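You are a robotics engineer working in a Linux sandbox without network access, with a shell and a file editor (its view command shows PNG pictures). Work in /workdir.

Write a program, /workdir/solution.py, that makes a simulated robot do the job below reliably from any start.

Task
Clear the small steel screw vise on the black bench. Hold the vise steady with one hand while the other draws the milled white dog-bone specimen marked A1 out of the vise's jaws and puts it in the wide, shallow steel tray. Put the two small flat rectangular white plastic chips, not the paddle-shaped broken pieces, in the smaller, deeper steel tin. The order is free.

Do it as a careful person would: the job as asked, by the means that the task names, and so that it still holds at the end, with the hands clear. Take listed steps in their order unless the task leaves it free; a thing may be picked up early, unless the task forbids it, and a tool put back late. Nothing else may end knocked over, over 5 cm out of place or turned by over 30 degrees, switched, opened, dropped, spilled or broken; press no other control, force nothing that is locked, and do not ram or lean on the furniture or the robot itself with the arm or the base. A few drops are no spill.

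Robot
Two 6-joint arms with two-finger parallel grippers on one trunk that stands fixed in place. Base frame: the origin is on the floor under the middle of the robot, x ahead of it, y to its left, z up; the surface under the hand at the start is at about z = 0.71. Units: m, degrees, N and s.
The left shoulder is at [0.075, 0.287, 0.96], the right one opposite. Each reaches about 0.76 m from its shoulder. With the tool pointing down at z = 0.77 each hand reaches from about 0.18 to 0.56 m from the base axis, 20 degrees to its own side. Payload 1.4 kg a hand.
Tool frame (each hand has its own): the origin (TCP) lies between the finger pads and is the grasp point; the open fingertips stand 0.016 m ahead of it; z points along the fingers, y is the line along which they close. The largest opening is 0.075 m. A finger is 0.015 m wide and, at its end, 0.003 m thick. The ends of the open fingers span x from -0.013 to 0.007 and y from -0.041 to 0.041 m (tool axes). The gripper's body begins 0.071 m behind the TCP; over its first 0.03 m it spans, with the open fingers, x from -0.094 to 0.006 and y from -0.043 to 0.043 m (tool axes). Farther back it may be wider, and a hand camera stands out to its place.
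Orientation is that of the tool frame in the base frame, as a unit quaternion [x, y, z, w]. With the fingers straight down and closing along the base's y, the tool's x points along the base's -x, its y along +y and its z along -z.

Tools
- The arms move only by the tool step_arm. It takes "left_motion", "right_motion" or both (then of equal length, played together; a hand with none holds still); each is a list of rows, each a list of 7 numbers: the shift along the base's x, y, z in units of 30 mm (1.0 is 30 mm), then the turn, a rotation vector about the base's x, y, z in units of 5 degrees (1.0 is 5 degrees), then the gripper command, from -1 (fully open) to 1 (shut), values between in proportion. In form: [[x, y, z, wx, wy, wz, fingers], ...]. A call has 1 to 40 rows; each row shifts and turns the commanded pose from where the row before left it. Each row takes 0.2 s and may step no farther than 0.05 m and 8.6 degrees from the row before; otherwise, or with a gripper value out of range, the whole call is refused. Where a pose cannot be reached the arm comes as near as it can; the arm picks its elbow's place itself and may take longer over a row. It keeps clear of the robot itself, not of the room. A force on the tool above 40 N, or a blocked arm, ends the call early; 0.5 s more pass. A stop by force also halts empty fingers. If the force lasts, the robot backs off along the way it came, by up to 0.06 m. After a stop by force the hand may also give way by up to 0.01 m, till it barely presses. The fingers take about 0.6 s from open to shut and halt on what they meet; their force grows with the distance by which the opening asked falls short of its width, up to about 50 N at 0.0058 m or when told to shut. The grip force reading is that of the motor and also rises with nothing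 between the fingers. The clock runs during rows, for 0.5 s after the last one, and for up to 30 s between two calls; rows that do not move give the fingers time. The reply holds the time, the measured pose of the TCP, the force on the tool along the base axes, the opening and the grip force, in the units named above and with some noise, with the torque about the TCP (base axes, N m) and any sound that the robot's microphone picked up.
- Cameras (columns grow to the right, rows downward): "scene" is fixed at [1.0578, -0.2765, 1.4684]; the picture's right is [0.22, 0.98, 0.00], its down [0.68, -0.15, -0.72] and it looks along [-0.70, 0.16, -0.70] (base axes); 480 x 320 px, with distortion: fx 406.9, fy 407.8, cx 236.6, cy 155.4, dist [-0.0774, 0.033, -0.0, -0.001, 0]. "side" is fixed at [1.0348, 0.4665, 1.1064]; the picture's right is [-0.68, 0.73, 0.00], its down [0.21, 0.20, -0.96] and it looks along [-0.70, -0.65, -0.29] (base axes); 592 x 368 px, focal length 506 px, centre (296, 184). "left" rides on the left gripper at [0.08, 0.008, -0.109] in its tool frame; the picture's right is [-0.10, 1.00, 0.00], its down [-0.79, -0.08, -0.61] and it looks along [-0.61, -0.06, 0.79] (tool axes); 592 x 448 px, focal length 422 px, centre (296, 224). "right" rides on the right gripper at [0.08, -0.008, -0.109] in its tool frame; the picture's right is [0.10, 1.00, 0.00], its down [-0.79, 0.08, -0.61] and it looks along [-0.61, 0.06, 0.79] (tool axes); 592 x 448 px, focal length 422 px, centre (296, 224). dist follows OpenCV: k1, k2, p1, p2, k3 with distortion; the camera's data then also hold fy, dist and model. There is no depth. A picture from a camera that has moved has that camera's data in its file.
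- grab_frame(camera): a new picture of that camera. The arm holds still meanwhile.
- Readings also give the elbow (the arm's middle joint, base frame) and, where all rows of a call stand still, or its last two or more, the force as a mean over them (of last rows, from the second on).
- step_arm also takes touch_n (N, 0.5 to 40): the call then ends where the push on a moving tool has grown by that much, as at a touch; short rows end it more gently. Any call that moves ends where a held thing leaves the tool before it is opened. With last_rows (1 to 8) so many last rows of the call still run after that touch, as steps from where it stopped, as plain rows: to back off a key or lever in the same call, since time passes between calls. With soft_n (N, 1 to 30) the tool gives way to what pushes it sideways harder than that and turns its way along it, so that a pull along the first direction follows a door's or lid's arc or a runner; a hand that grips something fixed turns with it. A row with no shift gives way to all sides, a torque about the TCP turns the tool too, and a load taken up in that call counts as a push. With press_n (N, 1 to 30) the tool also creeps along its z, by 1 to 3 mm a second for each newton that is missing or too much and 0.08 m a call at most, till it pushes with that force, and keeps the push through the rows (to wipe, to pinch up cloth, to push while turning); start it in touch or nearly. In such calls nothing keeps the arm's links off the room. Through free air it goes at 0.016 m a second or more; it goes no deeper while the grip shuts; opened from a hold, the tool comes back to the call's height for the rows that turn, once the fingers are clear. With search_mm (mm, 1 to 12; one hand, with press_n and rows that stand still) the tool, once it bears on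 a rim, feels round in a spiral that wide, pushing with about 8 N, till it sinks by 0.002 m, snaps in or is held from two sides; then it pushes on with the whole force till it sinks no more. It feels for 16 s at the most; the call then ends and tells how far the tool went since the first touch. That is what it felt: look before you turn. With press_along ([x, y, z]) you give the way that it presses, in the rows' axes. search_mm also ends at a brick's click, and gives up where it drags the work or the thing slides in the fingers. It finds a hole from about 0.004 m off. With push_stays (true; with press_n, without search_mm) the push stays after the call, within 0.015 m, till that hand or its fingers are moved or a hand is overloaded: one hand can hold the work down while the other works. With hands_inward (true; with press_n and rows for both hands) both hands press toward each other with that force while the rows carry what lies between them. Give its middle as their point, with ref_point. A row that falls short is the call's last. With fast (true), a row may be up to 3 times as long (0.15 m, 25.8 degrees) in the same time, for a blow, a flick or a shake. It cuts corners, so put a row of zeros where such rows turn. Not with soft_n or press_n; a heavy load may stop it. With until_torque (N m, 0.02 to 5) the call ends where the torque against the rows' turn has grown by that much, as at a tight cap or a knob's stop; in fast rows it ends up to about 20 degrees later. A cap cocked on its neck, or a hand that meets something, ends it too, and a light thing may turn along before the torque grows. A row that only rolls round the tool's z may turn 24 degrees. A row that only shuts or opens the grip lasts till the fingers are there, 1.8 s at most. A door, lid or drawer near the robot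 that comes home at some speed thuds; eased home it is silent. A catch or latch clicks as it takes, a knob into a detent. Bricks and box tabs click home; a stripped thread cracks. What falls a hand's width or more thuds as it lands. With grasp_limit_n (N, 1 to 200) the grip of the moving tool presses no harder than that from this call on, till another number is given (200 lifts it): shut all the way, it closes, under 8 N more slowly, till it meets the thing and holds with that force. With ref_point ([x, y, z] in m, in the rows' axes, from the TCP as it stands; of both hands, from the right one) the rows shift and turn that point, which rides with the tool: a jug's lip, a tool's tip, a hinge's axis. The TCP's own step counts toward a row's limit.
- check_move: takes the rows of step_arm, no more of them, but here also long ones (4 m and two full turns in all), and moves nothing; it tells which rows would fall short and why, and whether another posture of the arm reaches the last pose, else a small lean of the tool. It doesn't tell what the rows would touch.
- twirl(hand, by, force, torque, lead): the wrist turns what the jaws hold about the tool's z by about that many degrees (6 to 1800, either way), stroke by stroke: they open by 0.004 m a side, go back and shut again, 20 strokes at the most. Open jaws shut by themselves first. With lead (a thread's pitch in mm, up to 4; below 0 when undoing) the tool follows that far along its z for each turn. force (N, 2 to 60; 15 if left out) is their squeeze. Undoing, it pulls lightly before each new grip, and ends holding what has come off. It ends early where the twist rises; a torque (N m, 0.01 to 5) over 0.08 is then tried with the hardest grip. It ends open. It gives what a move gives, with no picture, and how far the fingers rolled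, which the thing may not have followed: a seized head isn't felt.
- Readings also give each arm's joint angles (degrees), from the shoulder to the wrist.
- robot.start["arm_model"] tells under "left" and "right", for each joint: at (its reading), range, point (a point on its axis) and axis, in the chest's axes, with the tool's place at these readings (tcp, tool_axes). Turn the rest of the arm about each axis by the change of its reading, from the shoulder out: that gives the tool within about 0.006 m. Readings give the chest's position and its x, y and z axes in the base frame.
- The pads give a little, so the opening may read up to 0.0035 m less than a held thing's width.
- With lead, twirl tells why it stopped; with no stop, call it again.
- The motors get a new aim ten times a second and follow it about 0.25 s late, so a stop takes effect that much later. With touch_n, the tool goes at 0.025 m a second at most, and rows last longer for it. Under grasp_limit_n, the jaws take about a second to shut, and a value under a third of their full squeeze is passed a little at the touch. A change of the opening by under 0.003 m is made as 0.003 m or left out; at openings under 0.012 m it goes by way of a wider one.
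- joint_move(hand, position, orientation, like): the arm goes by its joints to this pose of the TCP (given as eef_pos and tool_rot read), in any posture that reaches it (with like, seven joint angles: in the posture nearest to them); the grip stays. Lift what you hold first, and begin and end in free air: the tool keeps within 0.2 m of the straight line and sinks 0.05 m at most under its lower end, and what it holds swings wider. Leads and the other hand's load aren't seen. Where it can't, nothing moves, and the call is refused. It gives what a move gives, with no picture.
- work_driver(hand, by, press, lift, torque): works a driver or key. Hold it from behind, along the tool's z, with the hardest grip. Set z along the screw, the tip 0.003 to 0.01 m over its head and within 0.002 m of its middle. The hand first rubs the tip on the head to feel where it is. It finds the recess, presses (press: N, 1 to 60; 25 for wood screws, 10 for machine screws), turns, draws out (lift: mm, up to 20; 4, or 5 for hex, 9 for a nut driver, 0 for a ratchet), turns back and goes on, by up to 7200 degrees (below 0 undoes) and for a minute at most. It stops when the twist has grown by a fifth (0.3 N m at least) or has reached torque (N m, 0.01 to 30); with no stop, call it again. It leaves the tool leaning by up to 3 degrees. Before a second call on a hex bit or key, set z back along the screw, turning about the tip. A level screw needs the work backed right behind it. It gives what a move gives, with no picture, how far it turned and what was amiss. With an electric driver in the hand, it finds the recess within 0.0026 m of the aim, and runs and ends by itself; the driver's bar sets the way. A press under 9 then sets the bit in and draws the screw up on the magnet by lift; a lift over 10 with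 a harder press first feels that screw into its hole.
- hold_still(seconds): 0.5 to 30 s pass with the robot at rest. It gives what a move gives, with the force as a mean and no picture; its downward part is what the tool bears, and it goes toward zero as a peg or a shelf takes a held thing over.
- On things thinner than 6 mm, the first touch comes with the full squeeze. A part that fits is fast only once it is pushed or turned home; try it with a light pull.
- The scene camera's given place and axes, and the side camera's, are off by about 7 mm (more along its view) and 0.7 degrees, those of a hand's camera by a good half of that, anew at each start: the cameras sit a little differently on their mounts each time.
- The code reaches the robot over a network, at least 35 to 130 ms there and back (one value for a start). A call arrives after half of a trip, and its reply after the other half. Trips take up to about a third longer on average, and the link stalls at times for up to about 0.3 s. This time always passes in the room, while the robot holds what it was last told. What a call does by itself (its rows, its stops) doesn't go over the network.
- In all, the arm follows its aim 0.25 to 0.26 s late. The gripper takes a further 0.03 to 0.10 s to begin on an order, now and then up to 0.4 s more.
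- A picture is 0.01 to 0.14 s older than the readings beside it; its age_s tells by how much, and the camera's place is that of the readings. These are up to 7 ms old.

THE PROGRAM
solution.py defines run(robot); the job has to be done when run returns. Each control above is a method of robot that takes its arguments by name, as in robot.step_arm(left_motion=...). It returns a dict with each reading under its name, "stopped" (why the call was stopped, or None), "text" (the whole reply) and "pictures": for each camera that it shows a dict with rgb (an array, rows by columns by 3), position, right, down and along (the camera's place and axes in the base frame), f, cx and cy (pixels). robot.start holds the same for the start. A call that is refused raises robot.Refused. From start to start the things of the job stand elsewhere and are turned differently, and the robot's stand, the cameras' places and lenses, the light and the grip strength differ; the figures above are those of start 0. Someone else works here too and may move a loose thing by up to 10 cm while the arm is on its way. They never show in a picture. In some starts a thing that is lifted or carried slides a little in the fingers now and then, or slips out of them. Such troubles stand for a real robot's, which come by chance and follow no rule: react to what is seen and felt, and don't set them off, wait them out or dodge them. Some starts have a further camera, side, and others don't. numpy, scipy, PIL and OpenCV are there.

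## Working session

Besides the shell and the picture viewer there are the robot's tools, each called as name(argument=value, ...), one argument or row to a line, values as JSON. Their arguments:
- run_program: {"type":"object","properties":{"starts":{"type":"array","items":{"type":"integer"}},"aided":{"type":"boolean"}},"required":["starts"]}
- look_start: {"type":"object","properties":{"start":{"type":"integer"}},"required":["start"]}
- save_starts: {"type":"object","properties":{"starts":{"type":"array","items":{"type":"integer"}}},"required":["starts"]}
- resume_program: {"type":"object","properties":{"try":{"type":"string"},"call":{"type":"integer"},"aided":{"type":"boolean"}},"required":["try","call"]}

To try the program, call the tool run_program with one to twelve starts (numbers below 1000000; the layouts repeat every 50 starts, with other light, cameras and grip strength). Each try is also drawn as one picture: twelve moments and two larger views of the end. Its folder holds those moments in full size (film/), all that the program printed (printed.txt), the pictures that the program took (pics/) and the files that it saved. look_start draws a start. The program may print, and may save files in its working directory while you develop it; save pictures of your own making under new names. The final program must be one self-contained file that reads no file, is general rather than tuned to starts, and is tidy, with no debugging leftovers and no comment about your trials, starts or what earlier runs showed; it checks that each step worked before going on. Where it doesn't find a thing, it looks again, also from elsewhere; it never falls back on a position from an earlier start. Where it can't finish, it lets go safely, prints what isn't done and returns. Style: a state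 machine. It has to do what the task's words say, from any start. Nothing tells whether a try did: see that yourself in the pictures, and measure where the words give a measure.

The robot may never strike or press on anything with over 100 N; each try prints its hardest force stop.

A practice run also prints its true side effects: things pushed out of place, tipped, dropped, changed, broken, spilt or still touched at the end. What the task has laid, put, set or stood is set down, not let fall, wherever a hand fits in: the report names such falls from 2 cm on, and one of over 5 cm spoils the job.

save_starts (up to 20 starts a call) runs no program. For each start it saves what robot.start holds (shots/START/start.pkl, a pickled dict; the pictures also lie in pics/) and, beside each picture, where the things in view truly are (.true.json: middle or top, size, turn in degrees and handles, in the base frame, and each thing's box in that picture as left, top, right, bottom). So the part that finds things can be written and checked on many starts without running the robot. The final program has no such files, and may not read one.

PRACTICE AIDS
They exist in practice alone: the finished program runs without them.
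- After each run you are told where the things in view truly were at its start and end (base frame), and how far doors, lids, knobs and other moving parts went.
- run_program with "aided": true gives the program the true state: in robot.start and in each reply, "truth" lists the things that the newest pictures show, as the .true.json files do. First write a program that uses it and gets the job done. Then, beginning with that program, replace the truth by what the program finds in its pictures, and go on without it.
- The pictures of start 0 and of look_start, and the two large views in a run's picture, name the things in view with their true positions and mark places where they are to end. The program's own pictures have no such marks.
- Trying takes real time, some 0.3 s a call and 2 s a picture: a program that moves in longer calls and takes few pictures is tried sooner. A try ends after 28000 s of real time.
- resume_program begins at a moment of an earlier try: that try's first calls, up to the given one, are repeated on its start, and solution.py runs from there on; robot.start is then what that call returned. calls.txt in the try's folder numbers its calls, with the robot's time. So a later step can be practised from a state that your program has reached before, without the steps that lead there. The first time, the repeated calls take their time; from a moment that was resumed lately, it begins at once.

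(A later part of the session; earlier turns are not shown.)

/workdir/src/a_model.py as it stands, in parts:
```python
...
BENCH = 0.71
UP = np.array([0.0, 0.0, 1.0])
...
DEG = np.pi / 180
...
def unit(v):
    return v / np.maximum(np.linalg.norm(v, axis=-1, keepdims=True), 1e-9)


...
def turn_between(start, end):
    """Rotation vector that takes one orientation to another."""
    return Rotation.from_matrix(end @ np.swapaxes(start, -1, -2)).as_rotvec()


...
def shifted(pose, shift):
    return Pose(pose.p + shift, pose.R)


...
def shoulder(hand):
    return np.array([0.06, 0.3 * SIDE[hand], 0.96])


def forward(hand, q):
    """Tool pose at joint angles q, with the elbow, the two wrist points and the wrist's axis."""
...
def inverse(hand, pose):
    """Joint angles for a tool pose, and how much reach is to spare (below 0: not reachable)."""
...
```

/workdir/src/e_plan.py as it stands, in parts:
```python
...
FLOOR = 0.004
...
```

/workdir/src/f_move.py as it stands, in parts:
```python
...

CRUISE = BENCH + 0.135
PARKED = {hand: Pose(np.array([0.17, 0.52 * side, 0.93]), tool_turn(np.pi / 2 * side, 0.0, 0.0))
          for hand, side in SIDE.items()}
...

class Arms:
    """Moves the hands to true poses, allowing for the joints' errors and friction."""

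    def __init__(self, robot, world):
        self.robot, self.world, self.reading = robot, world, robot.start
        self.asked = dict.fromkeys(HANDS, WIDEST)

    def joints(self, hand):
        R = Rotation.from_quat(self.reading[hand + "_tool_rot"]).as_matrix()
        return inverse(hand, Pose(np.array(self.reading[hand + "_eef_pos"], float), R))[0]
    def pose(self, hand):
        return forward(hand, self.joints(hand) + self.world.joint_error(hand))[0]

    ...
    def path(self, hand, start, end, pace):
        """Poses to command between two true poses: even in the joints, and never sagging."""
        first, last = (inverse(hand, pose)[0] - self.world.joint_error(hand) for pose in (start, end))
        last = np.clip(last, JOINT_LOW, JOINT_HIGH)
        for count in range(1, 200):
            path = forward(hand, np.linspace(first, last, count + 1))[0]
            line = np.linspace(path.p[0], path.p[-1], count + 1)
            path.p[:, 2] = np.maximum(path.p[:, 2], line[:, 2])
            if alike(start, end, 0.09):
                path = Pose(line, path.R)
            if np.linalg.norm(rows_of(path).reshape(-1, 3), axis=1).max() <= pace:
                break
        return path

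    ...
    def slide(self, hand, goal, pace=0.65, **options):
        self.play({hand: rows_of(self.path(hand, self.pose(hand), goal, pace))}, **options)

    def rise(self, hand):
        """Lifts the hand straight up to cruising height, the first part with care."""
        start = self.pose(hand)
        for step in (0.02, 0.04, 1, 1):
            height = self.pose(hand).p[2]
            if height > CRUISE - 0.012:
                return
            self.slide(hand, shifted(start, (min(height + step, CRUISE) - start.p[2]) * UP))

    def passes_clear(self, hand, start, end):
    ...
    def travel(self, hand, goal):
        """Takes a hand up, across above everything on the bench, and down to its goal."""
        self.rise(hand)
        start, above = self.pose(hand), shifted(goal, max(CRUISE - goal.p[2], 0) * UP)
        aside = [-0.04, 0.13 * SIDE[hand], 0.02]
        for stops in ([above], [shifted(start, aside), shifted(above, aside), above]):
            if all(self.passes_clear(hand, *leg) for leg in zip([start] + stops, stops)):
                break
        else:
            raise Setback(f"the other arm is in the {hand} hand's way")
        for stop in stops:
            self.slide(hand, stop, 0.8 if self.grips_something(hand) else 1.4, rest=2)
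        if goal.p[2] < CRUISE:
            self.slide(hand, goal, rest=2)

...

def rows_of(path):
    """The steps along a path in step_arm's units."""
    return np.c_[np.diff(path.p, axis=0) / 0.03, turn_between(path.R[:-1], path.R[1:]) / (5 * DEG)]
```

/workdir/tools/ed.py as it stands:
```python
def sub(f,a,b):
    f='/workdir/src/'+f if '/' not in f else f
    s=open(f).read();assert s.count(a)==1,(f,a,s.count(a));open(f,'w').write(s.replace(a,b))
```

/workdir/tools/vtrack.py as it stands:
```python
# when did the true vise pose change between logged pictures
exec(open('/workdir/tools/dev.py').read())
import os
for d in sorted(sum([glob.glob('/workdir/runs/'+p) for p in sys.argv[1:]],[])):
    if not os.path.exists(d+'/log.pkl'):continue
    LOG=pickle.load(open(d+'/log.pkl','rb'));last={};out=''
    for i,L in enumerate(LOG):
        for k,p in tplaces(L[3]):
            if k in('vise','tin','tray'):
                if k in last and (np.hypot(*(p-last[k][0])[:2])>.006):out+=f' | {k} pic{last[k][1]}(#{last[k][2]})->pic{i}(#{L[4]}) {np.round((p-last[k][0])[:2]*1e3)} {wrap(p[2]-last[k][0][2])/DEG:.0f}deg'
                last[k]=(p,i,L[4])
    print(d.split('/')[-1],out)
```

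```bash
cd /workdir && python3 - <<'E'
exec(open('/workdir/tools/ed.py').read())
sub('f_move.py','CRUISE = BENCH + 0.135\n','CLEAR, CRUISE = BENCH + 0.075, BENCH + 0.16\n')
sub('f_move.py','''class Arms:
''','''def overhead(hand, pose):
    """The pose at cruising height over a lower one. A stretched arm bounces, so it is drawn in."""
    if pose.p[2] >= CRUISE:
        return pose
    above = shifted(pose, (CRUISE - pose.p[2]) * UP)
    stretch = np.interp(inverse(hand, above)[0][2], [15 * DEG, 60 * DEG], [0.05, 0])
    return shifted(above, stretch * unit((shoulder(hand) - pose.p) * [1, 1, 0]))


def eased(count):
    """How far along a way each of count steps leads, with a gentle start and stop."""
    speeds = np.minimum(np.arange(count) + 0.5, 3)
    shares = np.r_[0, np.cumsum(np.minimum(speeds, speeds[::-1]))]
    return shares[:, None] / shares[-1]


def rows_of(path):
    """The steps along a path in step_arm's units."""
    return np.c_[np.diff(path.p, axis=0) / 0.03, turn_between(path.R[:-1], path.R[1:]) / (5 * DEG)]


class Arms:
''')
s=open('/workdir/src/f_move.py').read()
tail='''def rows_of(path):
    """The steps along a path in step_arm's units."""
    return np.c_[np.diff(path.p, axis=0) / 0.03, turn_between(path.R[:-1], path.R[1:]) / (5 * DEG)]


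'''
i=s.rindex(tail);open('/workdir/src/f_move.py','w').write(s[:i]+s[i+len(tail):])
sub('f_move.py','''        for count in range(1, 200):
            path = forward(hand, np.linspace(first, last, count + 1))[0]
            line = np.linspace(path.p[0], path.p[-1], count + 1)
''','''        for shares in map(eased, range(1, 200)):
            path = forward(hand, first + shares * (last - first))[0]
            line = path.p[0] + shares * (path.p[-1] - path.p[0])
''')
sub('f_move.py','''        """Lifts the hand straight up to cruising height, the first part with care."""
        start = self.pose(hand)
        for step in (0.02, 0.04, 1, 1):
            height = self.pose(hand).p[2]
            if height > CRUISE - 0.012:
                return
            self.slide(hand, shifted(start, (min(height + step, CRUISE) - start.p[2]) * UP))
''','''        """Lifts the hand straight up and with care till it is clear, then to cruising height."""
        start = self.pose(hand)
        for step in (0.02, 0.04, 0.04):
            height = self.pose(hand).p[2]
            if height < CLEAR:
                self.slide(hand, shifted(start, (height + step - start.p[2]) * UP))
        for _ in range(2):
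            if self.pose(hand).p[2] < CRUISE - 0.012:
                self.slide(hand, overhead(hand, start))
''')
sub('f_move.py','''        start, above = self.pose(hand), shifted(goal, max(CRUISE - goal.p[2], 0) * UP)
''','''        start, above = self.pose(hand), overhead(hand, goal)
''')
E
tail -12 src/f_move.py; sed -n 1,12p src/f_move.py; tools/build.sh dev
```

```text
            step = np.clip(0.4 * height, 0.004, 0.015)
            blocked = -push[2] > (0.011 if height < 0.008 else 0.018 + step) or lag > 0.038
            if blocked or now[2] < bottom + 0.0015 and aside < 0.003:
                break
            move[2] = max(-step * (aside < 0.0025 + 0.15 * abs(height)), bottom - now[2])
            self.slide(hand, Pose(now + move, goal.R))
            push += move
            lag = max(lag + self.pose(hand).p[2] - now[2] - move[2], 0)
        error = self.pose(hand).p - goal.p
        return error[2] < 0.011 and np.linalg.norm(error[:2]) < 0.006


# ------------------------------------------------------------------------------------- moving

CLEAR, CRUISE = BENCH + 0.075, BENCH + 0.16
PARKED = {hand: Pose(np.array([0.17, 0.52 * side, 0.93]), tool_turn(np.pi / 2 * side, 0.0, 0.0))
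          for hand, side in SIDE.items()}
STILL = [0.0] * 6


def alike(a, b, within):
    return (np.linalg.norm((a.p - b.p)[:2]) < within
            and np.linalg.norm(turn_between(a.R, b.R)) < 10 * DEG)
```

run_program(
  starts=[127,173,174,175,153,158,105],
  aided=true,
)

```text
start 127: the program ran to its end; ended at 690 s after 356 calls; force stops 0; side effects: none; picture: runs/038_start127/film.png
truly, at the start (base frame, m): lower grip middle [0.557, -0.003, 0.732], turned -90.0 degrees; dog-bone specimen middle [0.644, -0.001, 0.721], turned -94.0 degrees; steel sample tray middle [0.528, -0.325, 0.727], turned -93.0 degrees; plastic offcut middle [0.45, 0.109, 0.712], turned 140.0 degrees; scrap tin middle [0.504, 0.181, 0.735], turned -175.0 degrees; plastic offcut middle [0.548, 0.102, 0.712], turned 154.0 degrees; lower grip clamp screw middle [0.579, 0.077, 0.74], turned to 480.0 degrees (shut 0.0, open 1320.0); lower grip jaw middle [0.58, 0.012, 0.739], slid to 0.002 (shut 0.0, open 0.006); green buffer plunger middle [0.68, 0.137, 0.764], slid to -0.0 (shut 0.0, open 0.019); red buffer plunger middle [0.688, 0.25, 0.764], slid to -0.0 (shut 0.0, open 0.019); blue buffer plunger middle [0.708, 0.197, 0.764], slid to -0.0 (shut 0.0, open 0.019); spring buffer middle [0.68, 0.137, 0.73], turned -68.0 degrees; spring buffer middle [0.688, 0.25, 0.73], turned -104.0 degrees; spring buffer middle [0.708, 0.197, 0.73], turned -81.0 degrees; spent specimen piece middle [0.665, 0.075, 0.711], turned 180.0 degrees; spent specimen piece middle [0.7, 0.085, 0.711], turned 5.0 degrees
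truly, at the end (base frame, m): lower grip middle [0.551, -0.012, 0.732], turned -90.0 degrees; dog-bone specimen middle [0.539, -0.3, 0.715], turned -172.0 degrees; steel sample tray middle [0.528, -0.325, 0.727], turned -93.0 degrees; plastic offcut middle [0.505, 0.187, 0.716], turned -170.0 degrees; scrap tin middle [0.504, 0.181, 0.735], turned -175.0 degrees; plastic offcut middle [0.488, 0.163, 0.716], turned 5.0 degrees; specimen half middle [0.515, -0.344, 0.715], turned -27.0 degrees
truly, parts that move: lower grip clamp screw turns from 0 (shut) to 1320 (open) degrees: 480 at the start, 480 to 480.9 on the way, 480.4 at the end; lower grip jaw slides from 0 (shut) to 6 (open) mm: 2 at the start, 2 to 2 on the way, 2 at the end; green buffer plunger slides from 0 (shut) to 19 (open) mm: -0 at the start, -0 to -0 on the way, -0 at the end; red buffer plunger slides from 0 (shut) to 19 (open) mm: -0 at the start, -0 to -0 on the way, -0 at the end; blue buffer plunger slides from 0 (shut) to 19 (open) mm: -0 at the start, -0 to -0 on the way, -0 at the end; small spanner jaw slides from 0 (shut) to 12 (open) mm: -0 at the start, -0 to -0 on the way, -0 at the end; first strip end turns from 0 (shut) to 90 (open) degrees: 0 at the start, 0 to 0 on the way, 0 at the end; second strip end turns from 0 (shut) to 90 (open) degrees: 0 at the start, 0 to 0 on the way, 0 at the end
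Setback: the right hand's fingers did not close on the specimen.
Setback: the left hand has no way to the specimen.

start 173: the program ran to its end; ended at 543 s after 296 calls; force stops 0; side effects: specimen on the floor; specimen/half on the floor; picture: runs/038_start173/film.png
truly, at the start (base frame, m): lower grip middle [0.607, 0.047, 0.732], turned -90.0 degrees; dog-bone specimen middle [0.694, 0.049, 0.721], turned -94.0 degrees; steel sample tray middle [0.551, -0.305, 0.727], turned 125.0 degrees; plastic offcut middle [0.463, 0.113, 0.712], turned -40.0 degrees; scrap tin middle [0.474, 0.306, 0.735], turned -171.0 degrees; plastic offcut middle [0.523, 0.127, 0.712], turned 149.0 degrees; lower grip clamp screw middle [0.629, 0.127, 0.74], turned to 480.0 degrees (shut 0.0, open 1320.0); lower grip jaw middle [0.63, 0.062, 0.739], slid to 0.002 (shut 0.0, open 0.006); green buffer plunger middle [0.73, 0.187, 0.764], slid to -0.0 (shut 0.0, open 0.019); red buffer plunger middle [0.738, 0.3, 0.764], slid to -0.0 (shut 0.0, open 0.019); spring buffer middle [0.73, 0.187, 0.73], turned -68.0 degrees; blue buffer plunger middle [0.758, 0.247, 0.764], slid to -0.0 (shut 0.0, open 0.019); spring buffer middle [0.738, 0.3, 0.73], turned -104.0 degrees; spent specimen piece middle [0.715, 0.125, 0.711], turned 180.0 degrees
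truly, at the end (base frame, m): lower grip middle [0.607, 0.047, 0.732], turned -87.0 degrees; dog-bone specimen middle [0.507, -0.298, 0.001], turned 58.0 degrees; steel sample tray middle [0.551, -0.305, 0.727], turned 125.0 degrees; plastic offcut middle [0.48, 0.313, 0.716], turned 9.0 degrees; scrap tin middle [0.474, 0.306, 0.735], turned -171.0 degrees; plastic offcut middle [0.457, 0.296, 0.718], turned -173.0 degrees
truly, parts that move: lower grip clamp screw turns from 0 (shut) to 1320 (open) degrees: 480 at the start, 480 to 480.2 on the way, 480.2 at the end; lower grip jaw slides from 0 (shut) to 6 (open) mm: 2 at the start, 2 to 2 on the way, 2 at the end; green buffer plunger slides from 0 (shut) to 19 (open) mm: -0 at the start, -0 to -0 on the way, -0 at the end; red buffer plunger slides from 0 (shut) to 19 (open) mm: -0 at the start, -0 to -0 on the way, -0 at the end; blue buffer plunger slides from 0 (shut) to 19 (open) mm: -0 at the start, -0 to -0 on the way, -0 at the end; first strip end turns from 0 (shut) to 90 (open) degrees: 0 at the start, 0 to 0 on the way, 0 at the end; second strip end turns from 0 (shut) to 90 (open) degrees: 0 at the start, 0 to 0 on the way, 0 at the end; stirrer plate heat dial turns from 270 (shut) to 0 (open) degrees: 270 at the start, 270 to 270 on the way, 270 at the end
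Setback: the right hand's fingers did not close on the specimen.
The specimen was set down in the tray, but no picture shows it there.

start 174: the program ran to its end; ended at 365 s after 199 calls; force stops 0; side effects: none; picture: runs/038_start174/film.png
truly, at the start (base frame, m): lower grip middle [0.607, -0.053, 0.732], turned -90.0 degrees; dog-bone specimen middle [0.694, -0.051, 0.721], turned -94.0 degrees; steel sample tray middle [0.518, -0.394, 0.727], turned -52.0 degrees; plastic offcut middle [0.497, 0.042, 0.712], turned -144.0 degrees; scrap tin middle [0.618, 0.323, 0.735], turned -56.0 degrees; plastic offcut middle [0.549, 0.16, 0.712], turned -116.0 degrees; lower grip clamp screw middle [0.629, 0.027, 0.74], turned to 480.0 degrees (shut 0.0, open 1320.0); lower grip jaw middle [0.63, -0.038, 0.739], slid to 0.002 (shut 0.0, open 0.006)
truly, at the end (base frame, m): lower grip middle [0.603, -0.054, 0.732], turned -95.0 degrees; dog-bone specimen middle [0.499, -0.389, 0.724], turned -99.0 degrees; steel sample tray middle [0.518, -0.394, 0.727], turned -52.0 degrees; plastic offcut middle [0.612, 0.326, 0.716], turned -160.0 degrees; scrap tin middle [0.618, 0.323, 0.735], turned -56.0 degrees; plastic offcut middle [0.633, 0.306, 0.716], turned 33.0 degrees
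truly, parts that move: lower grip clamp screw turns from 0 (shut) to 1320 (open) degrees: 480 at the start, 479.3 to 483.5 on the way, 483.5 at the end; lower grip jaw slides from 0 (shut) to 6 (open) mm: 2 at the start, 2 to 2 on the way, 2 at the end; green buffer plunger slides from 0 (shut) to 19 (open) mm: -0 at the start, -0 to -0 on the way, -0 at the end; first strip end turns from 0 (shut) to 90 (open) degrees: 0 at the start, 0 to 0 on the way, 0 at the end; second strip end turns from 0 (shut) to 90 (open) degrees: 0 at the start, 0 to 0 on the way, 0 at the end; blue buffer plunger slides from 0 (shut) to 19 (open) mm: -0 at the start, -0 to -0 on the way, -0 at the end; red buffer plunger slides from 0 (shut) to 19 (open) mm: -0 at the start, -0 to -0 on the way, -0 at the end; emergency stop knob turns from 0 (shut) to 45 (open) degrees: -0 at the start, -0 to -0 on the way, -0 at the end

start 175: the program ran to its end; ended at 804 s after 433 calls; force stops 0; side effects: none; picture: runs/038_start175/film.png
truly, at the start (base frame, m): lower grip middle [0.557, -0.053, 0.732], turned -90.0 degrees; dog-bone specimen middle [0.644, -0.051, 0.721], turned -94.0 degrees; steel sample tray middle [0.472, -0.241, 0.727], turned 160.0 degrees; plastic offcut middle [0.505, 0.185, 0.712], turned 5.0 degrees; scrap tin middle [0.493, 0.306, 0.735], turned -53.0 degrees; plastic offcut middle [0.624, -0.012, 0.712], turned 44.0 degrees; lower grip clamp screw middle [0.579, 0.027, 0.74], turned to 480.0 degrees (shut 0.0, open 1320.0); lower grip jaw middle [0.58, -0.038, 0.739], slid to 0.002 (shut 0.0, open 0.006); red buffer plunger middle [0.688, 0.2, 0.764], slid to -0.0 (shut 0.0, open 0.019); green buffer plunger middle [0.68, 0.087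, 0.764], slid to -0.0 (shut 0.0, open 0.019); blue buffer plunger middle [0.708, 0.147, 0.764], slid to -0.0 (shut 0.0, open 0.019); spring buffer middle [0.688, 0.2, 0.73], turned -104.0 degrees; spring buffer middle [0.68, 0.087, 0.73], turned -68.0 degrees; spent specimen piece middle [0.665, 0.025, 0.711], turned 180.0 degrees; spring buffer middle [0.708, 0.147, 0.73], turned -81.0 degrees; spent specimen piece middle [0.7, 0.035, 0.711], turned 5.0 degrees
truly, at the end (base frame, m): lower grip middle [0.554, -0.049, 0.732], turned -88.0 degrees; dog-bone specimen middle [0.447, -0.244, 0.724], turned -80.0 degrees; steel sample tray middle [0.472, -0.241, 0.727], turned 160.0 degrees; plastic offcut middle [0.568, 0.282, 0.716], turned 34.0 degrees; scrap tin middle [0.573, 0.271, 0.735], turned -51.0 degrees; plastic offcut middle [0.587, 0.261, 0.716], turned 117.0 degrees; emergency stop knob middle [0.558, 0.721, 0.855], turned to -0.0 degrees (shut 0.0, open 45.0); small spanner middle [0.491, 0.751, 0.714], turned -86.0 degrees
truly, parts that move: lower grip clamp screw turns from 0 (shut) to 1320 (open) degrees: 480 at the start, 478.7 to 480.2 on the way, 478.7 at the end; lower grip jaw slides from 0 (shut) to 6 (open) mm: 2 at the start, 2 to 2 on the way, 2 at the end; red buffer plunger slides from 0 (shut) to 19 (open) mm: -0 at the start, -0 to -0 on the way, -0 at the end; green buffer plunger slides from 0 (shut) to 19 (open) mm: -0 at the start, -0 to -0 on the way, -0 at the end; blue buffer plunger slides from 0 (shut) to 19 (open) mm: -0 at the start, -0 to -0 on the way, -0 at the end; emergency stop knob turns from 0 (shut) to 45 (open) degrees: -0 at the start, -0 to -0 on the way, -0 at the end; small spanner jaw slides from 0 (shut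) to 12 (open) mm: -0 at the start, -0 to -0 on the way, -0 at the end; small spanner thumb screw turns from 0 (shut) to 1440 (open) degrees: 0 at the start, 0 to 0 on the way, 0 at the end

start 153: the program ran to its end; ended at 515 s after 293 calls; force stops 0; side effects: none; picture: runs/038_start153/film.png
truly, at the start (base frame, m): lower grip middle [0.557, 0.047, 0.732], turned -90.0 degrees; dog-bone specimen middle [0.644, 0.049, 0.721], turned -94.0 degrees; steel sample tray middle [0.481, -0.191, 0.727], turned 88.0 degrees; plastic offcut middle [0.598, 0.131, 0.712], turned 61.0 degrees; scrap tin middle [0.451, 0.349, 0.735], turned -24.0 degrees; plastic offcut middle [0.584, 0.179, 0.712], turned -62.0 degrees; lower grip clamp screw middle [0.579, 0.127, 0.74], turned to 480.0 degrees (shut 0.0, open 1320.0); lower grip jaw middle [0.58, 0.062, 0.739], slid to 0.002 (shut 0.0, open 0.006); green buffer plunger middle [0.68, 0.187, 0.764], slid to -0.0 (shut 0.0, open 0.019); red buffer plunger middle [0.688, 0.3, 0.764], slid to -0.0 (shut 0.0, open 0.019); spring buffer middle [0.68, 0.187, 0.73], turned -68.0 degrees; spent specimen piece middle [0.665, 0.125, 0.711], turned 180.0 degrees; blue buffer plunger middle [0.708, 0.247, 0.764], slid to -0.0 (shut 0.0, open 0.019); spring buffer middle [0.688, 0.3, 0.73], turned -104.0 degrees; first strip end middle [0.67, 0.004, 0.711], turned to 0.0 degrees (shut 0.0, open 90.0); medium lab beaker middle [0.71, -0.09, 0.757], turned -80.0 degrees
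truly, at the end (base frame, m): lower grip middle [0.558, 0.047, 0.732], turned -88.0 degrees; dog-bone specimen middle [0.461, -0.203, 0.724], turned -48.0 degrees; steel sample tray middle [0.481, -0.191, 0.727], turned 88.0 degrees; plastic offcut middle [0.475, 0.349, 0.716], turned -130.0 degrees; scrap tin middle [0.451, 0.349, 0.735], turned -24.0 degrees; plastic offcut middle [0.451, 0.352, 0.716], turned 44.0 degrees
truly, parts that move: lower grip clamp screw turns from 0 (shut) to 1320 (open) degrees: 480 at the start, 480 to 480.1 on the way, 480 at the end; lower grip jaw slides from 0 (shut) to 6 (open) mm: 2 at the start, 2 to 2 on the way, 2 at the end; green buffer plunger slides from 0 (shut) to 19 (open) mm: -0 at the start, -0 to -0 on the way, -0 at the end; red buffer plunger slides from 0 (shut) to 19 (open) mm: -0 at the start, -0 to -0 on the way, -0 at the end; blue buffer plunger slides from 0 (shut) to 19 (open) mm: -0 at the start, -0 to -0 on the way, -0 at the end; first strip end turns from 0 (shut) to 90 (open) degrees: 0 at the start, 0 to 0 on the way, 0 at the end; second strip end turns from 0 (shut) to 90 (open) degrees: 0 at the start, 0 to 0 on the way, 0 at the end; emergency stop knob turns from 0 (shut) to 45 (open) degrees: -0 at the start, -0 to -0 on the way, -0 at the end
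The chip was set down in the tin, but no picture shows it there.

start 158: the program ran to its end; ended at 369 s after 193 calls; force stops 0; side effects: none; picture: runs/038_start158/film.png
truly, at the start (base frame, m): lower grip middle [0.557, 0.047, 0.732], turned -90.0 degrees; dog-bone specimen middle [0.644, 0.049, 0.721], turned -94.0 degrees; steel sample tray middle [0.48, -0.272, 0.727], turned 92.0 degrees; plastic offcut middle [0.603, 0.188, 0.712], turned -106.0 degrees; scrap tin middle [0.44, 0.236, 0.735], turned -3.0 degrees; plastic offcut middle [0.483, 0.059, 0.712], turned -124.0 degrees; lower grip clamp screw middle [0.579, 0.127, 0.74], turned to 480.0 degrees (shut 0.0, open 1320.0); lower grip jaw middle [0.58, 0.062, 0.739], slid to 0.002 (shut 0.0, open 0.006); green buffer plunger middle [0.68, 0.187, 0.764], slid to -0.0 (shut 0.0, open 0.019); red buffer plunger middle [0.688, 0.3, 0.764], slid to -0.0 (shut 0.0, open 0.019); spring buffer middle [0.68, 0.187, 0.73], turned -68.0 degrees; blue buffer plunger middle [0.708, 0.247, 0.764], slid to -0.0 (shut 0.0, open 0.019); spent specimen piece middle [0.665, 0.125, 0.711], turned 180.0 degrees; spring buffer middle [0.688, 0.3, 0.73], turned -104.0 degrees; spring buffer middle [0.708, 0.247, 0.73], turned -81.0 degrees
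truly, at the end (base frame, m): lower grip middle [0.557, 0.047, 0.732], turned -89.0 degrees; dog-bone specimen middle [0.462, -0.275, 0.724], turned -44.0 degrees; steel sample tray middle [0.48, -0.272, 0.727], turned 92.0 degrees; plastic offcut middle [0.454, 0.244, 0.719], turned -171.0 degrees; scrap tin middle [0.44, 0.236, 0.735], turned -3.0 degrees; plastic offcut middle [0.442, 0.233, 0.716], turned 1.0 degrees
truly, parts that move: lower grip clamp screw turns from 0 (shut) to 1320 (open) degrees: 480 at the start, 480 to 480 on the way, 480 at the end; lower grip jaw slides from 0 (shut) to 6 (open) mm: 2 at the start, 2 to 2 on the way, 2 at the end; green buffer plunger slides from 0 (shut) to 19 (open) mm: -0 at the start, -0 to -0 on the way, -0 at the end; red buffer plunger slides from 0 (shut) to 19 (open) mm: -0 at the start, -0 to -0 on the way, -0 at the end; blue buffer plunger slides from 0 (shut) to 19 (open) mm: -0 at the start, -0 to -0 on the way, -0 at the end; first strip end turns from 0 (shut) to 90 (open) degrees: 0 at the start, 0 to 0 on the way, 0 at the end; second strip end turns from 0 (shut) to 90 (open) degrees: 0 at the start, 0 to 0 on the way, 0 at the end; stirrer plate heat dial turns from 270 (shut) to 0 (open) degrees: 270 at the start, 270 to 270 on the way, 270 at the end

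start 105: the program ran to its end; ended at 626 s after 345 calls; force stops 0; side effects: none; picture: runs/038_start105/film.png
truly, at the start (base frame, m): lower grip middle [0.607, -0.003, 0.732], turned -90.0 degrees; dog-bone specimen middle [0.695, 0.009, 0.713], turned 178.0 degrees; steel sample tray middle [0.504, -0.206, 0.727], turned -52.0 degrees; plastic offcut middle [0.534, 0.06, 0.712], turned 8.0 degrees; scrap tin middle [0.586, 0.215, 0.735], turned 97.0 degrees; plastic offcut middle [0.692, -0.015, 0.712], turned 7.0 degrees; lower grip clamp screw middle [0.629, 0.077, 0.74], turned to 480.0 degrees (shut 0.0, open 1320.0); lower grip jaw middle [0.63, 0.012, 0.739], slid to 0.002 (shut 0.0, open 0.006); green buffer plunger middle [0.73, 0.137, 0.764], slid to -0.0 (shut 0.0, open 0.019); red buffer plunger middle [0.738, 0.25, 0.764], slid to -0.0 (shut 0.0, open 0.019); spring buffer middle [0.73, 0.137, 0.73], turned -68.0 degrees; spring buffer middle [0.738, 0.25, 0.73], turned -104.0 degrees; blue buffer plunger middle [0.758, 0.197, 0.764], slid to -0.0 (shut 0.0, open 0.019); spent specimen piece middle [0.715, 0.075, 0.711], turned 180.0 degrees; spring buffer middle [0.758, 0.197, 0.73], turned -81.0 degrees
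truly, at the end (base frame, m): lower grip middle [0.601, -0.013, 0.732], turned -91.0 degrees; dog-bone specimen middle [0.496, -0.192, 0.715], turned 83.0 degrees; steel sample tray middle [0.504, -0.206, 0.727], turned -52.0 degrees; plastic offcut middle [0.586, 0.214, 0.716], turned -10.0 degrees; scrap tin middle [0.586, 0.215, 0.735], turned 97.0 degrees; plastic offcut middle [0.582, 0.238, 0.716], turned 19.0 degrees
truly, parts that move: lower grip clamp screw turns from 0 (shut) to 1320 (open) degrees: 480 at the start, 479.5 to 480 on the way, 479.7 at the end; lower grip jaw slides from 0 (shut) to 6 (open) mm: 2 at the start, 2 to 2 on the way, 2 at the end; green buffer plunger slides from 0 (shut) to 19 (open) mm: -0 at the start, -0 to -0 on the way, -0 at the end; red buffer plunger slides from 0 (shut) to 19 (open) mm: -0 at the start, -0 to -0 on the way, -0 at the end; blue buffer plunger slides from 0 (shut) to 19 (open) mm: -0 at the start, -0 to -0 on the way, -0 at the end; first strip end turns from 0 (shut) to 90 (open) degrees: -0 at the start, -0 to -0 on the way, 0 at the end; second strip end turns from 0 (shut) to 90 (open) degrees: 0 at the start, 0 to 0 on the way, 0 at the end; third strip end turns from 0 (shut) to 90 (open) degrees: 0 at the start, 0 to 0 on the way, 0 at the end
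```

```bash
cd /workdir
python3 tools/sum.py 038_start127 038_start173 | cut -c1-220; python3 tools/vtrack.py '038*'
```

```text
038_start127 p3Lv p4Lv p5Lvc p6Lvs p8Lc4snc p9Lcsnc p10Lv4cs5nc p11Lvsn p12Rv10c19s8n26c21 p13Rvcsnc p14Rvcsn p16Rt p17Rs12t4 p18Rs5n7c7t p19Rt 
  hold_vise specr#38 p20Lv (546 4 36.8 y2 l-28 t40) s1.3/1.2/1.2 w26 o46 c10.7 sp120 d(0 1 0) w26.4 g19 
  take specr#51 p21Rv6s6 (656 -3 17.2 y17 l12 t46) s1.5/1.3/1.2 w2 o22 c8.7 sp14 d(2 1 1) w0.0 g14 !!the right hand's fingers did not close on the specimen!! p22Rv4c6n6c5 p23Rvcnc p24Rvcns p25Rt7 p26Rn9c8t5 p27Rt 
  hold_vise specl#90 p28Rv4c5s (546 1 39.0 y1 l17 t21) s1.2/1.2/1.2 w26 o46 c6.4 sp37 d(-2 1 -2) w26.6 g16 
  take specl#103 p29Lv p30Lvc4s26 !!the left hand has no way to the specimen!! 
  slide_vise specl#118 p31Lvcs (544 5 39.2 y-0 l-9 t21) s1.1/1.1/1.1 w26 o46 c0.3 sp29 d(0 1 0) w27.5 g17 p32Lct4v 
  take chipl#140 p33Lncv (468 113 16.0 y-131 l0 t-2) s1.1/1.1/1.0 w30 o50 c0.6 sp45 d(0 0 -0) w29.2 g17 put chipl#160 p34Lnsv p35Lcnsv 
  take chipl#183 p36Ln p37Lcnsv (563 102 15.9 y51 l-0 t30) s1.1/1.1/1.1 w30 o45 c5.9 sp16 d(2 0 2) w29.2 g17 put chipl#211 p38Lnt4s p39Lntsv 
  hold_vise specl#234 p40Rsv (541 -36 41.5 y-85 l3 t-39) s1.1/1.2/1.1 w25 o44 c4.6 sp40 d(-2 -1 -1) w25.1 g20 
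  take specl#247 p41Ls6 (635 13 14.5 y-15 l0 t42) s1.3/1.2/1.1 w20 o40 c3.1 sp20 d(4 -2 0) w19.1 g20 put specl#266 
  hand_over specl#272 p42Lnt4v p43Rn11v10s 
  take specr#290 p44Rs6 (407 -16 16.0 y103 l0 t-1) s1.2/1.2/1.1 w20 o40 c0.1 sp64 d(-3 -1 2) w19.1 g17 put specr#308 p45Rt12 p46Rt6 
  check_vise specr#330 p47Ltv 
  slide_vise specl#333 p48Lv (486 4 39.2 y-1 l-12 t20) s1.2/1.2/1.0 w26 o46 c0.3 sp78 d(-2 -1 -1) w27.4 g19 
  check_vise specl#353 p49Lv 
  finish specl#355
038_start173 p3Lv p4Lv p5Lv p6Lvs p8R p9R p10R p11R p13Lv4s4c p14Lc4nc p15Lvcnc p16Ln4 p17Lv5s4c4n p18Rv11s14c9c6 p19Rvscn4c p20Rvs p22Rs9t p23Rs4t p24Rv6sn6c4t p25Rt 
  hold_vise specl#54 p26Rv8s7 (576 48 36.8 y2 l28 t39) s1.3/1.2/1.2 w26 o46 c10.1 sp66 d(0 1 -1) w26.5 g16 
  take specl#66 p27L p28Lv5s8c4 (686 55 18.5 y-17 l-13 t46) s1.7/1.7/1.6 w2 o21 c9.5 sp8 d(1 0 1) w1.5 g21 put specl#92 
  hand_over specl#98 p29Lv8c7c8t11 p30Rv5c5cs 
  take specr#117 p31Rc6c5 p32Rc4ncs6 (374 27 19.2 y90 l-0 t-1) s1.3/1.3/1.4 w2 o22 c0.2 sp46 d(1 2 -3) w0.0 g46 !!the right hand's fingers did not close on the specimen!! p33Rvcc p34Rvcnc p35Rv p36Rt5 p37Rn5c5t p38Rt p39
  take specr#157 p40Rc p41Rcncs put specr#181 p42Rt4 p43Rt p44Rvt p45Rvt 
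  take chipl#209 p46Lcc (461 118 16.0 y-40 l0 t0) s1.2/1.2/1.3 w18 o38 c0.0 sp53 d(1 -2 1) w17.0 g16 put chipl#229 p47Ln9 p48Lcn 
  take chipl#250 p49Lv5c4 (519 132 16.0 y-31 l0 t6) s1.1/1.2/1.2 w18 o38 c0.0 sp28 d(1 -2 2) w17.0 g18 put chipl#270 p50Lv5n p51Lv4n 
  check_vise chipl#293 p52Lv6t7 
  finish chipl#295
038_start105  | vise pic21(#46)->pic22(#66) [-49. -19.] 2deg | vise pic39(#210)->pic40(#229) [-56.  -5.] -4deg | vise pic49(#326)->pic50(#344) [99. 14.] 3deg
038_start127  | vise pic31(#122)->pic32(#140) [-54.   1.] -2deg | vise pic48(#337)->pic49(#355) [48. -9.] 2deg
038_start153 
038_start158 
038_start173 
038_start174 
038_start175  | tin pic24(#95)->pic25(#105) [ 80. -35.] 2deg | vise pic48(#344)->pic49(#363) [-55.  -6.] 0deg | vise pic54(#413)->pic55(#432) [52. 10.] -1deg
```

```bash
cd /workdir && awk '/STATE take specimen/&&!d{f=1} f{print substr($0,1,140)} /SETBACK/&&f{f=0;d=1}' runs/038_start127/dev.txt
```

```text
STATE take specimen right #51
   PLAN grip right specimen (654 -5 17.3 y17 l12 t45) s1.9/2.0/1.8 w2 o22 c8.2 sp14 0.5s
      #52 122s r n29 d[446.5 491.5 -61.8] -> (619 -19 164.8 y17 l13 t44) w22.0 g0 F[-6. -3. -0.]  
      #53 125s r n11 d[ 34.9  15.7 -96.9] -> (653 -4 67.8 y17 l12 t44) w22.0 g0 F[-7. -3.  2.]  
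      #54 126s r n3 d[ 1.1 -0.8 -0.5] -> (656 -3 70.1 y18 l12 t46) w22.0 g0 F[-0.  0.  1.]  
   PIC 21 #55 right vise[577 1 361]i6e(20 4 -0) -chip 1 specimen[690 -0 357]i6e(21 3 2) -tin -chip 2 -tray  0.3s
   PLAN grip right specimen (656 -3 17.2 y17 l12 t46) s1.5/1.3/1.2 w2 o22 c8.7 sp14 0.6s
      #56 128s r n3 d[ 1.1 -0.7  1.1] -> (656 -2 66.0 y18 l12 t45) w22.0 g0 F[-7. -2.  1.]  
      #57 129s r n2 d[  0.4  -0.4 -14.9] -> (657 -2 55.3 y17 l12 t46) w22.0 g0 F[6. 3. 0.]  
      #58 130s r n2 d[ -1.1  -0.9 -14.9] -> (655 -3 36.6 y17 l12 t45) w22.0 g0 F[-5. -2.  1.]  
      #59 131s r n2 d[ 1.5  0.3 -7.8] -> (655 -3 28.5 y17 l12 t45) w22.0 g0 F[-6. -3.  2.]  
      #60 132s r n2 d[ 1.5  0.2 -4.6] -> (657 -3 25.5 y18 l12 t46) w22.0 g0 F[-5. -2.  3.]  
      #61 133s r n2 d[-1.   0.2 -3.9] -> (657 -3 20.7 y18 l12 t46) w22.0 g0 F[-5. -3.  3.]  
      #62 134s r n2 d[-0.5  0.3 -3.5] -> (658 -3 18.8 y18 l12 t46) w22.0 g0 F[-5. -2.  2.]  
      #63 135s r n2 d[-1.5  0.2 -1.6] -> (658 -2 18.9 y18 l12 t46) w22.0 g0 F[-2. -1.  2.]  
      #64 136s r n2 d[-1.4 -0.3 -1.7] -> (658 -2 19.3 y18 l12 t46) w22.0 g0 F[2. 1. 2.]  
      #65 137s r n2 d[-1.3 -0.5 -2. ] -> (658 -2 18.8 y18 l12 t46) w22.0 g0 F[-6. -3.  3.]  
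      #66 138s r n2 d[-1.4 -0.5 -1.6] -> (657 -2 18.8 y18 l12 t46) w22.0 g0 F[-7. -2.  3.]  
      #67 139s r n2 d[-1.3 -0.6 -1.6] -> (657 -2 18.8 y18 l12 t46) w22.0 g0 F[-3. -2.  3.]  
      #68 141s r n3 d[0. 0. 0.] -> (658 -2 18.3 y17 l12 t46) w0.0 g14 F[1. 1. 3.]  
SETBACK the right hand's fingers did not close on the specimen
```

```bash
cd /workdir; ls; wc -l src/*.py; ls -d */038* 2>/dev/null | head; ls tries 2>/dev/null | tail -10
```

```text
dev.txt
pics
runs
shots
solution.py
src
start0
tools
v
  182 src/a_model.py
  107 src/b_shapes.py
  185 src/c_see.py
  362 src/d_world.py
  298 src/e_plan.py
  167 src/f_move.py
  437 src/g_job.py
 1738 total
runs/038_start105
runs/038_start127
runs/038_start153
runs/038_start158
runs/038_start173
runs/038_start174
runs/038_start175
```

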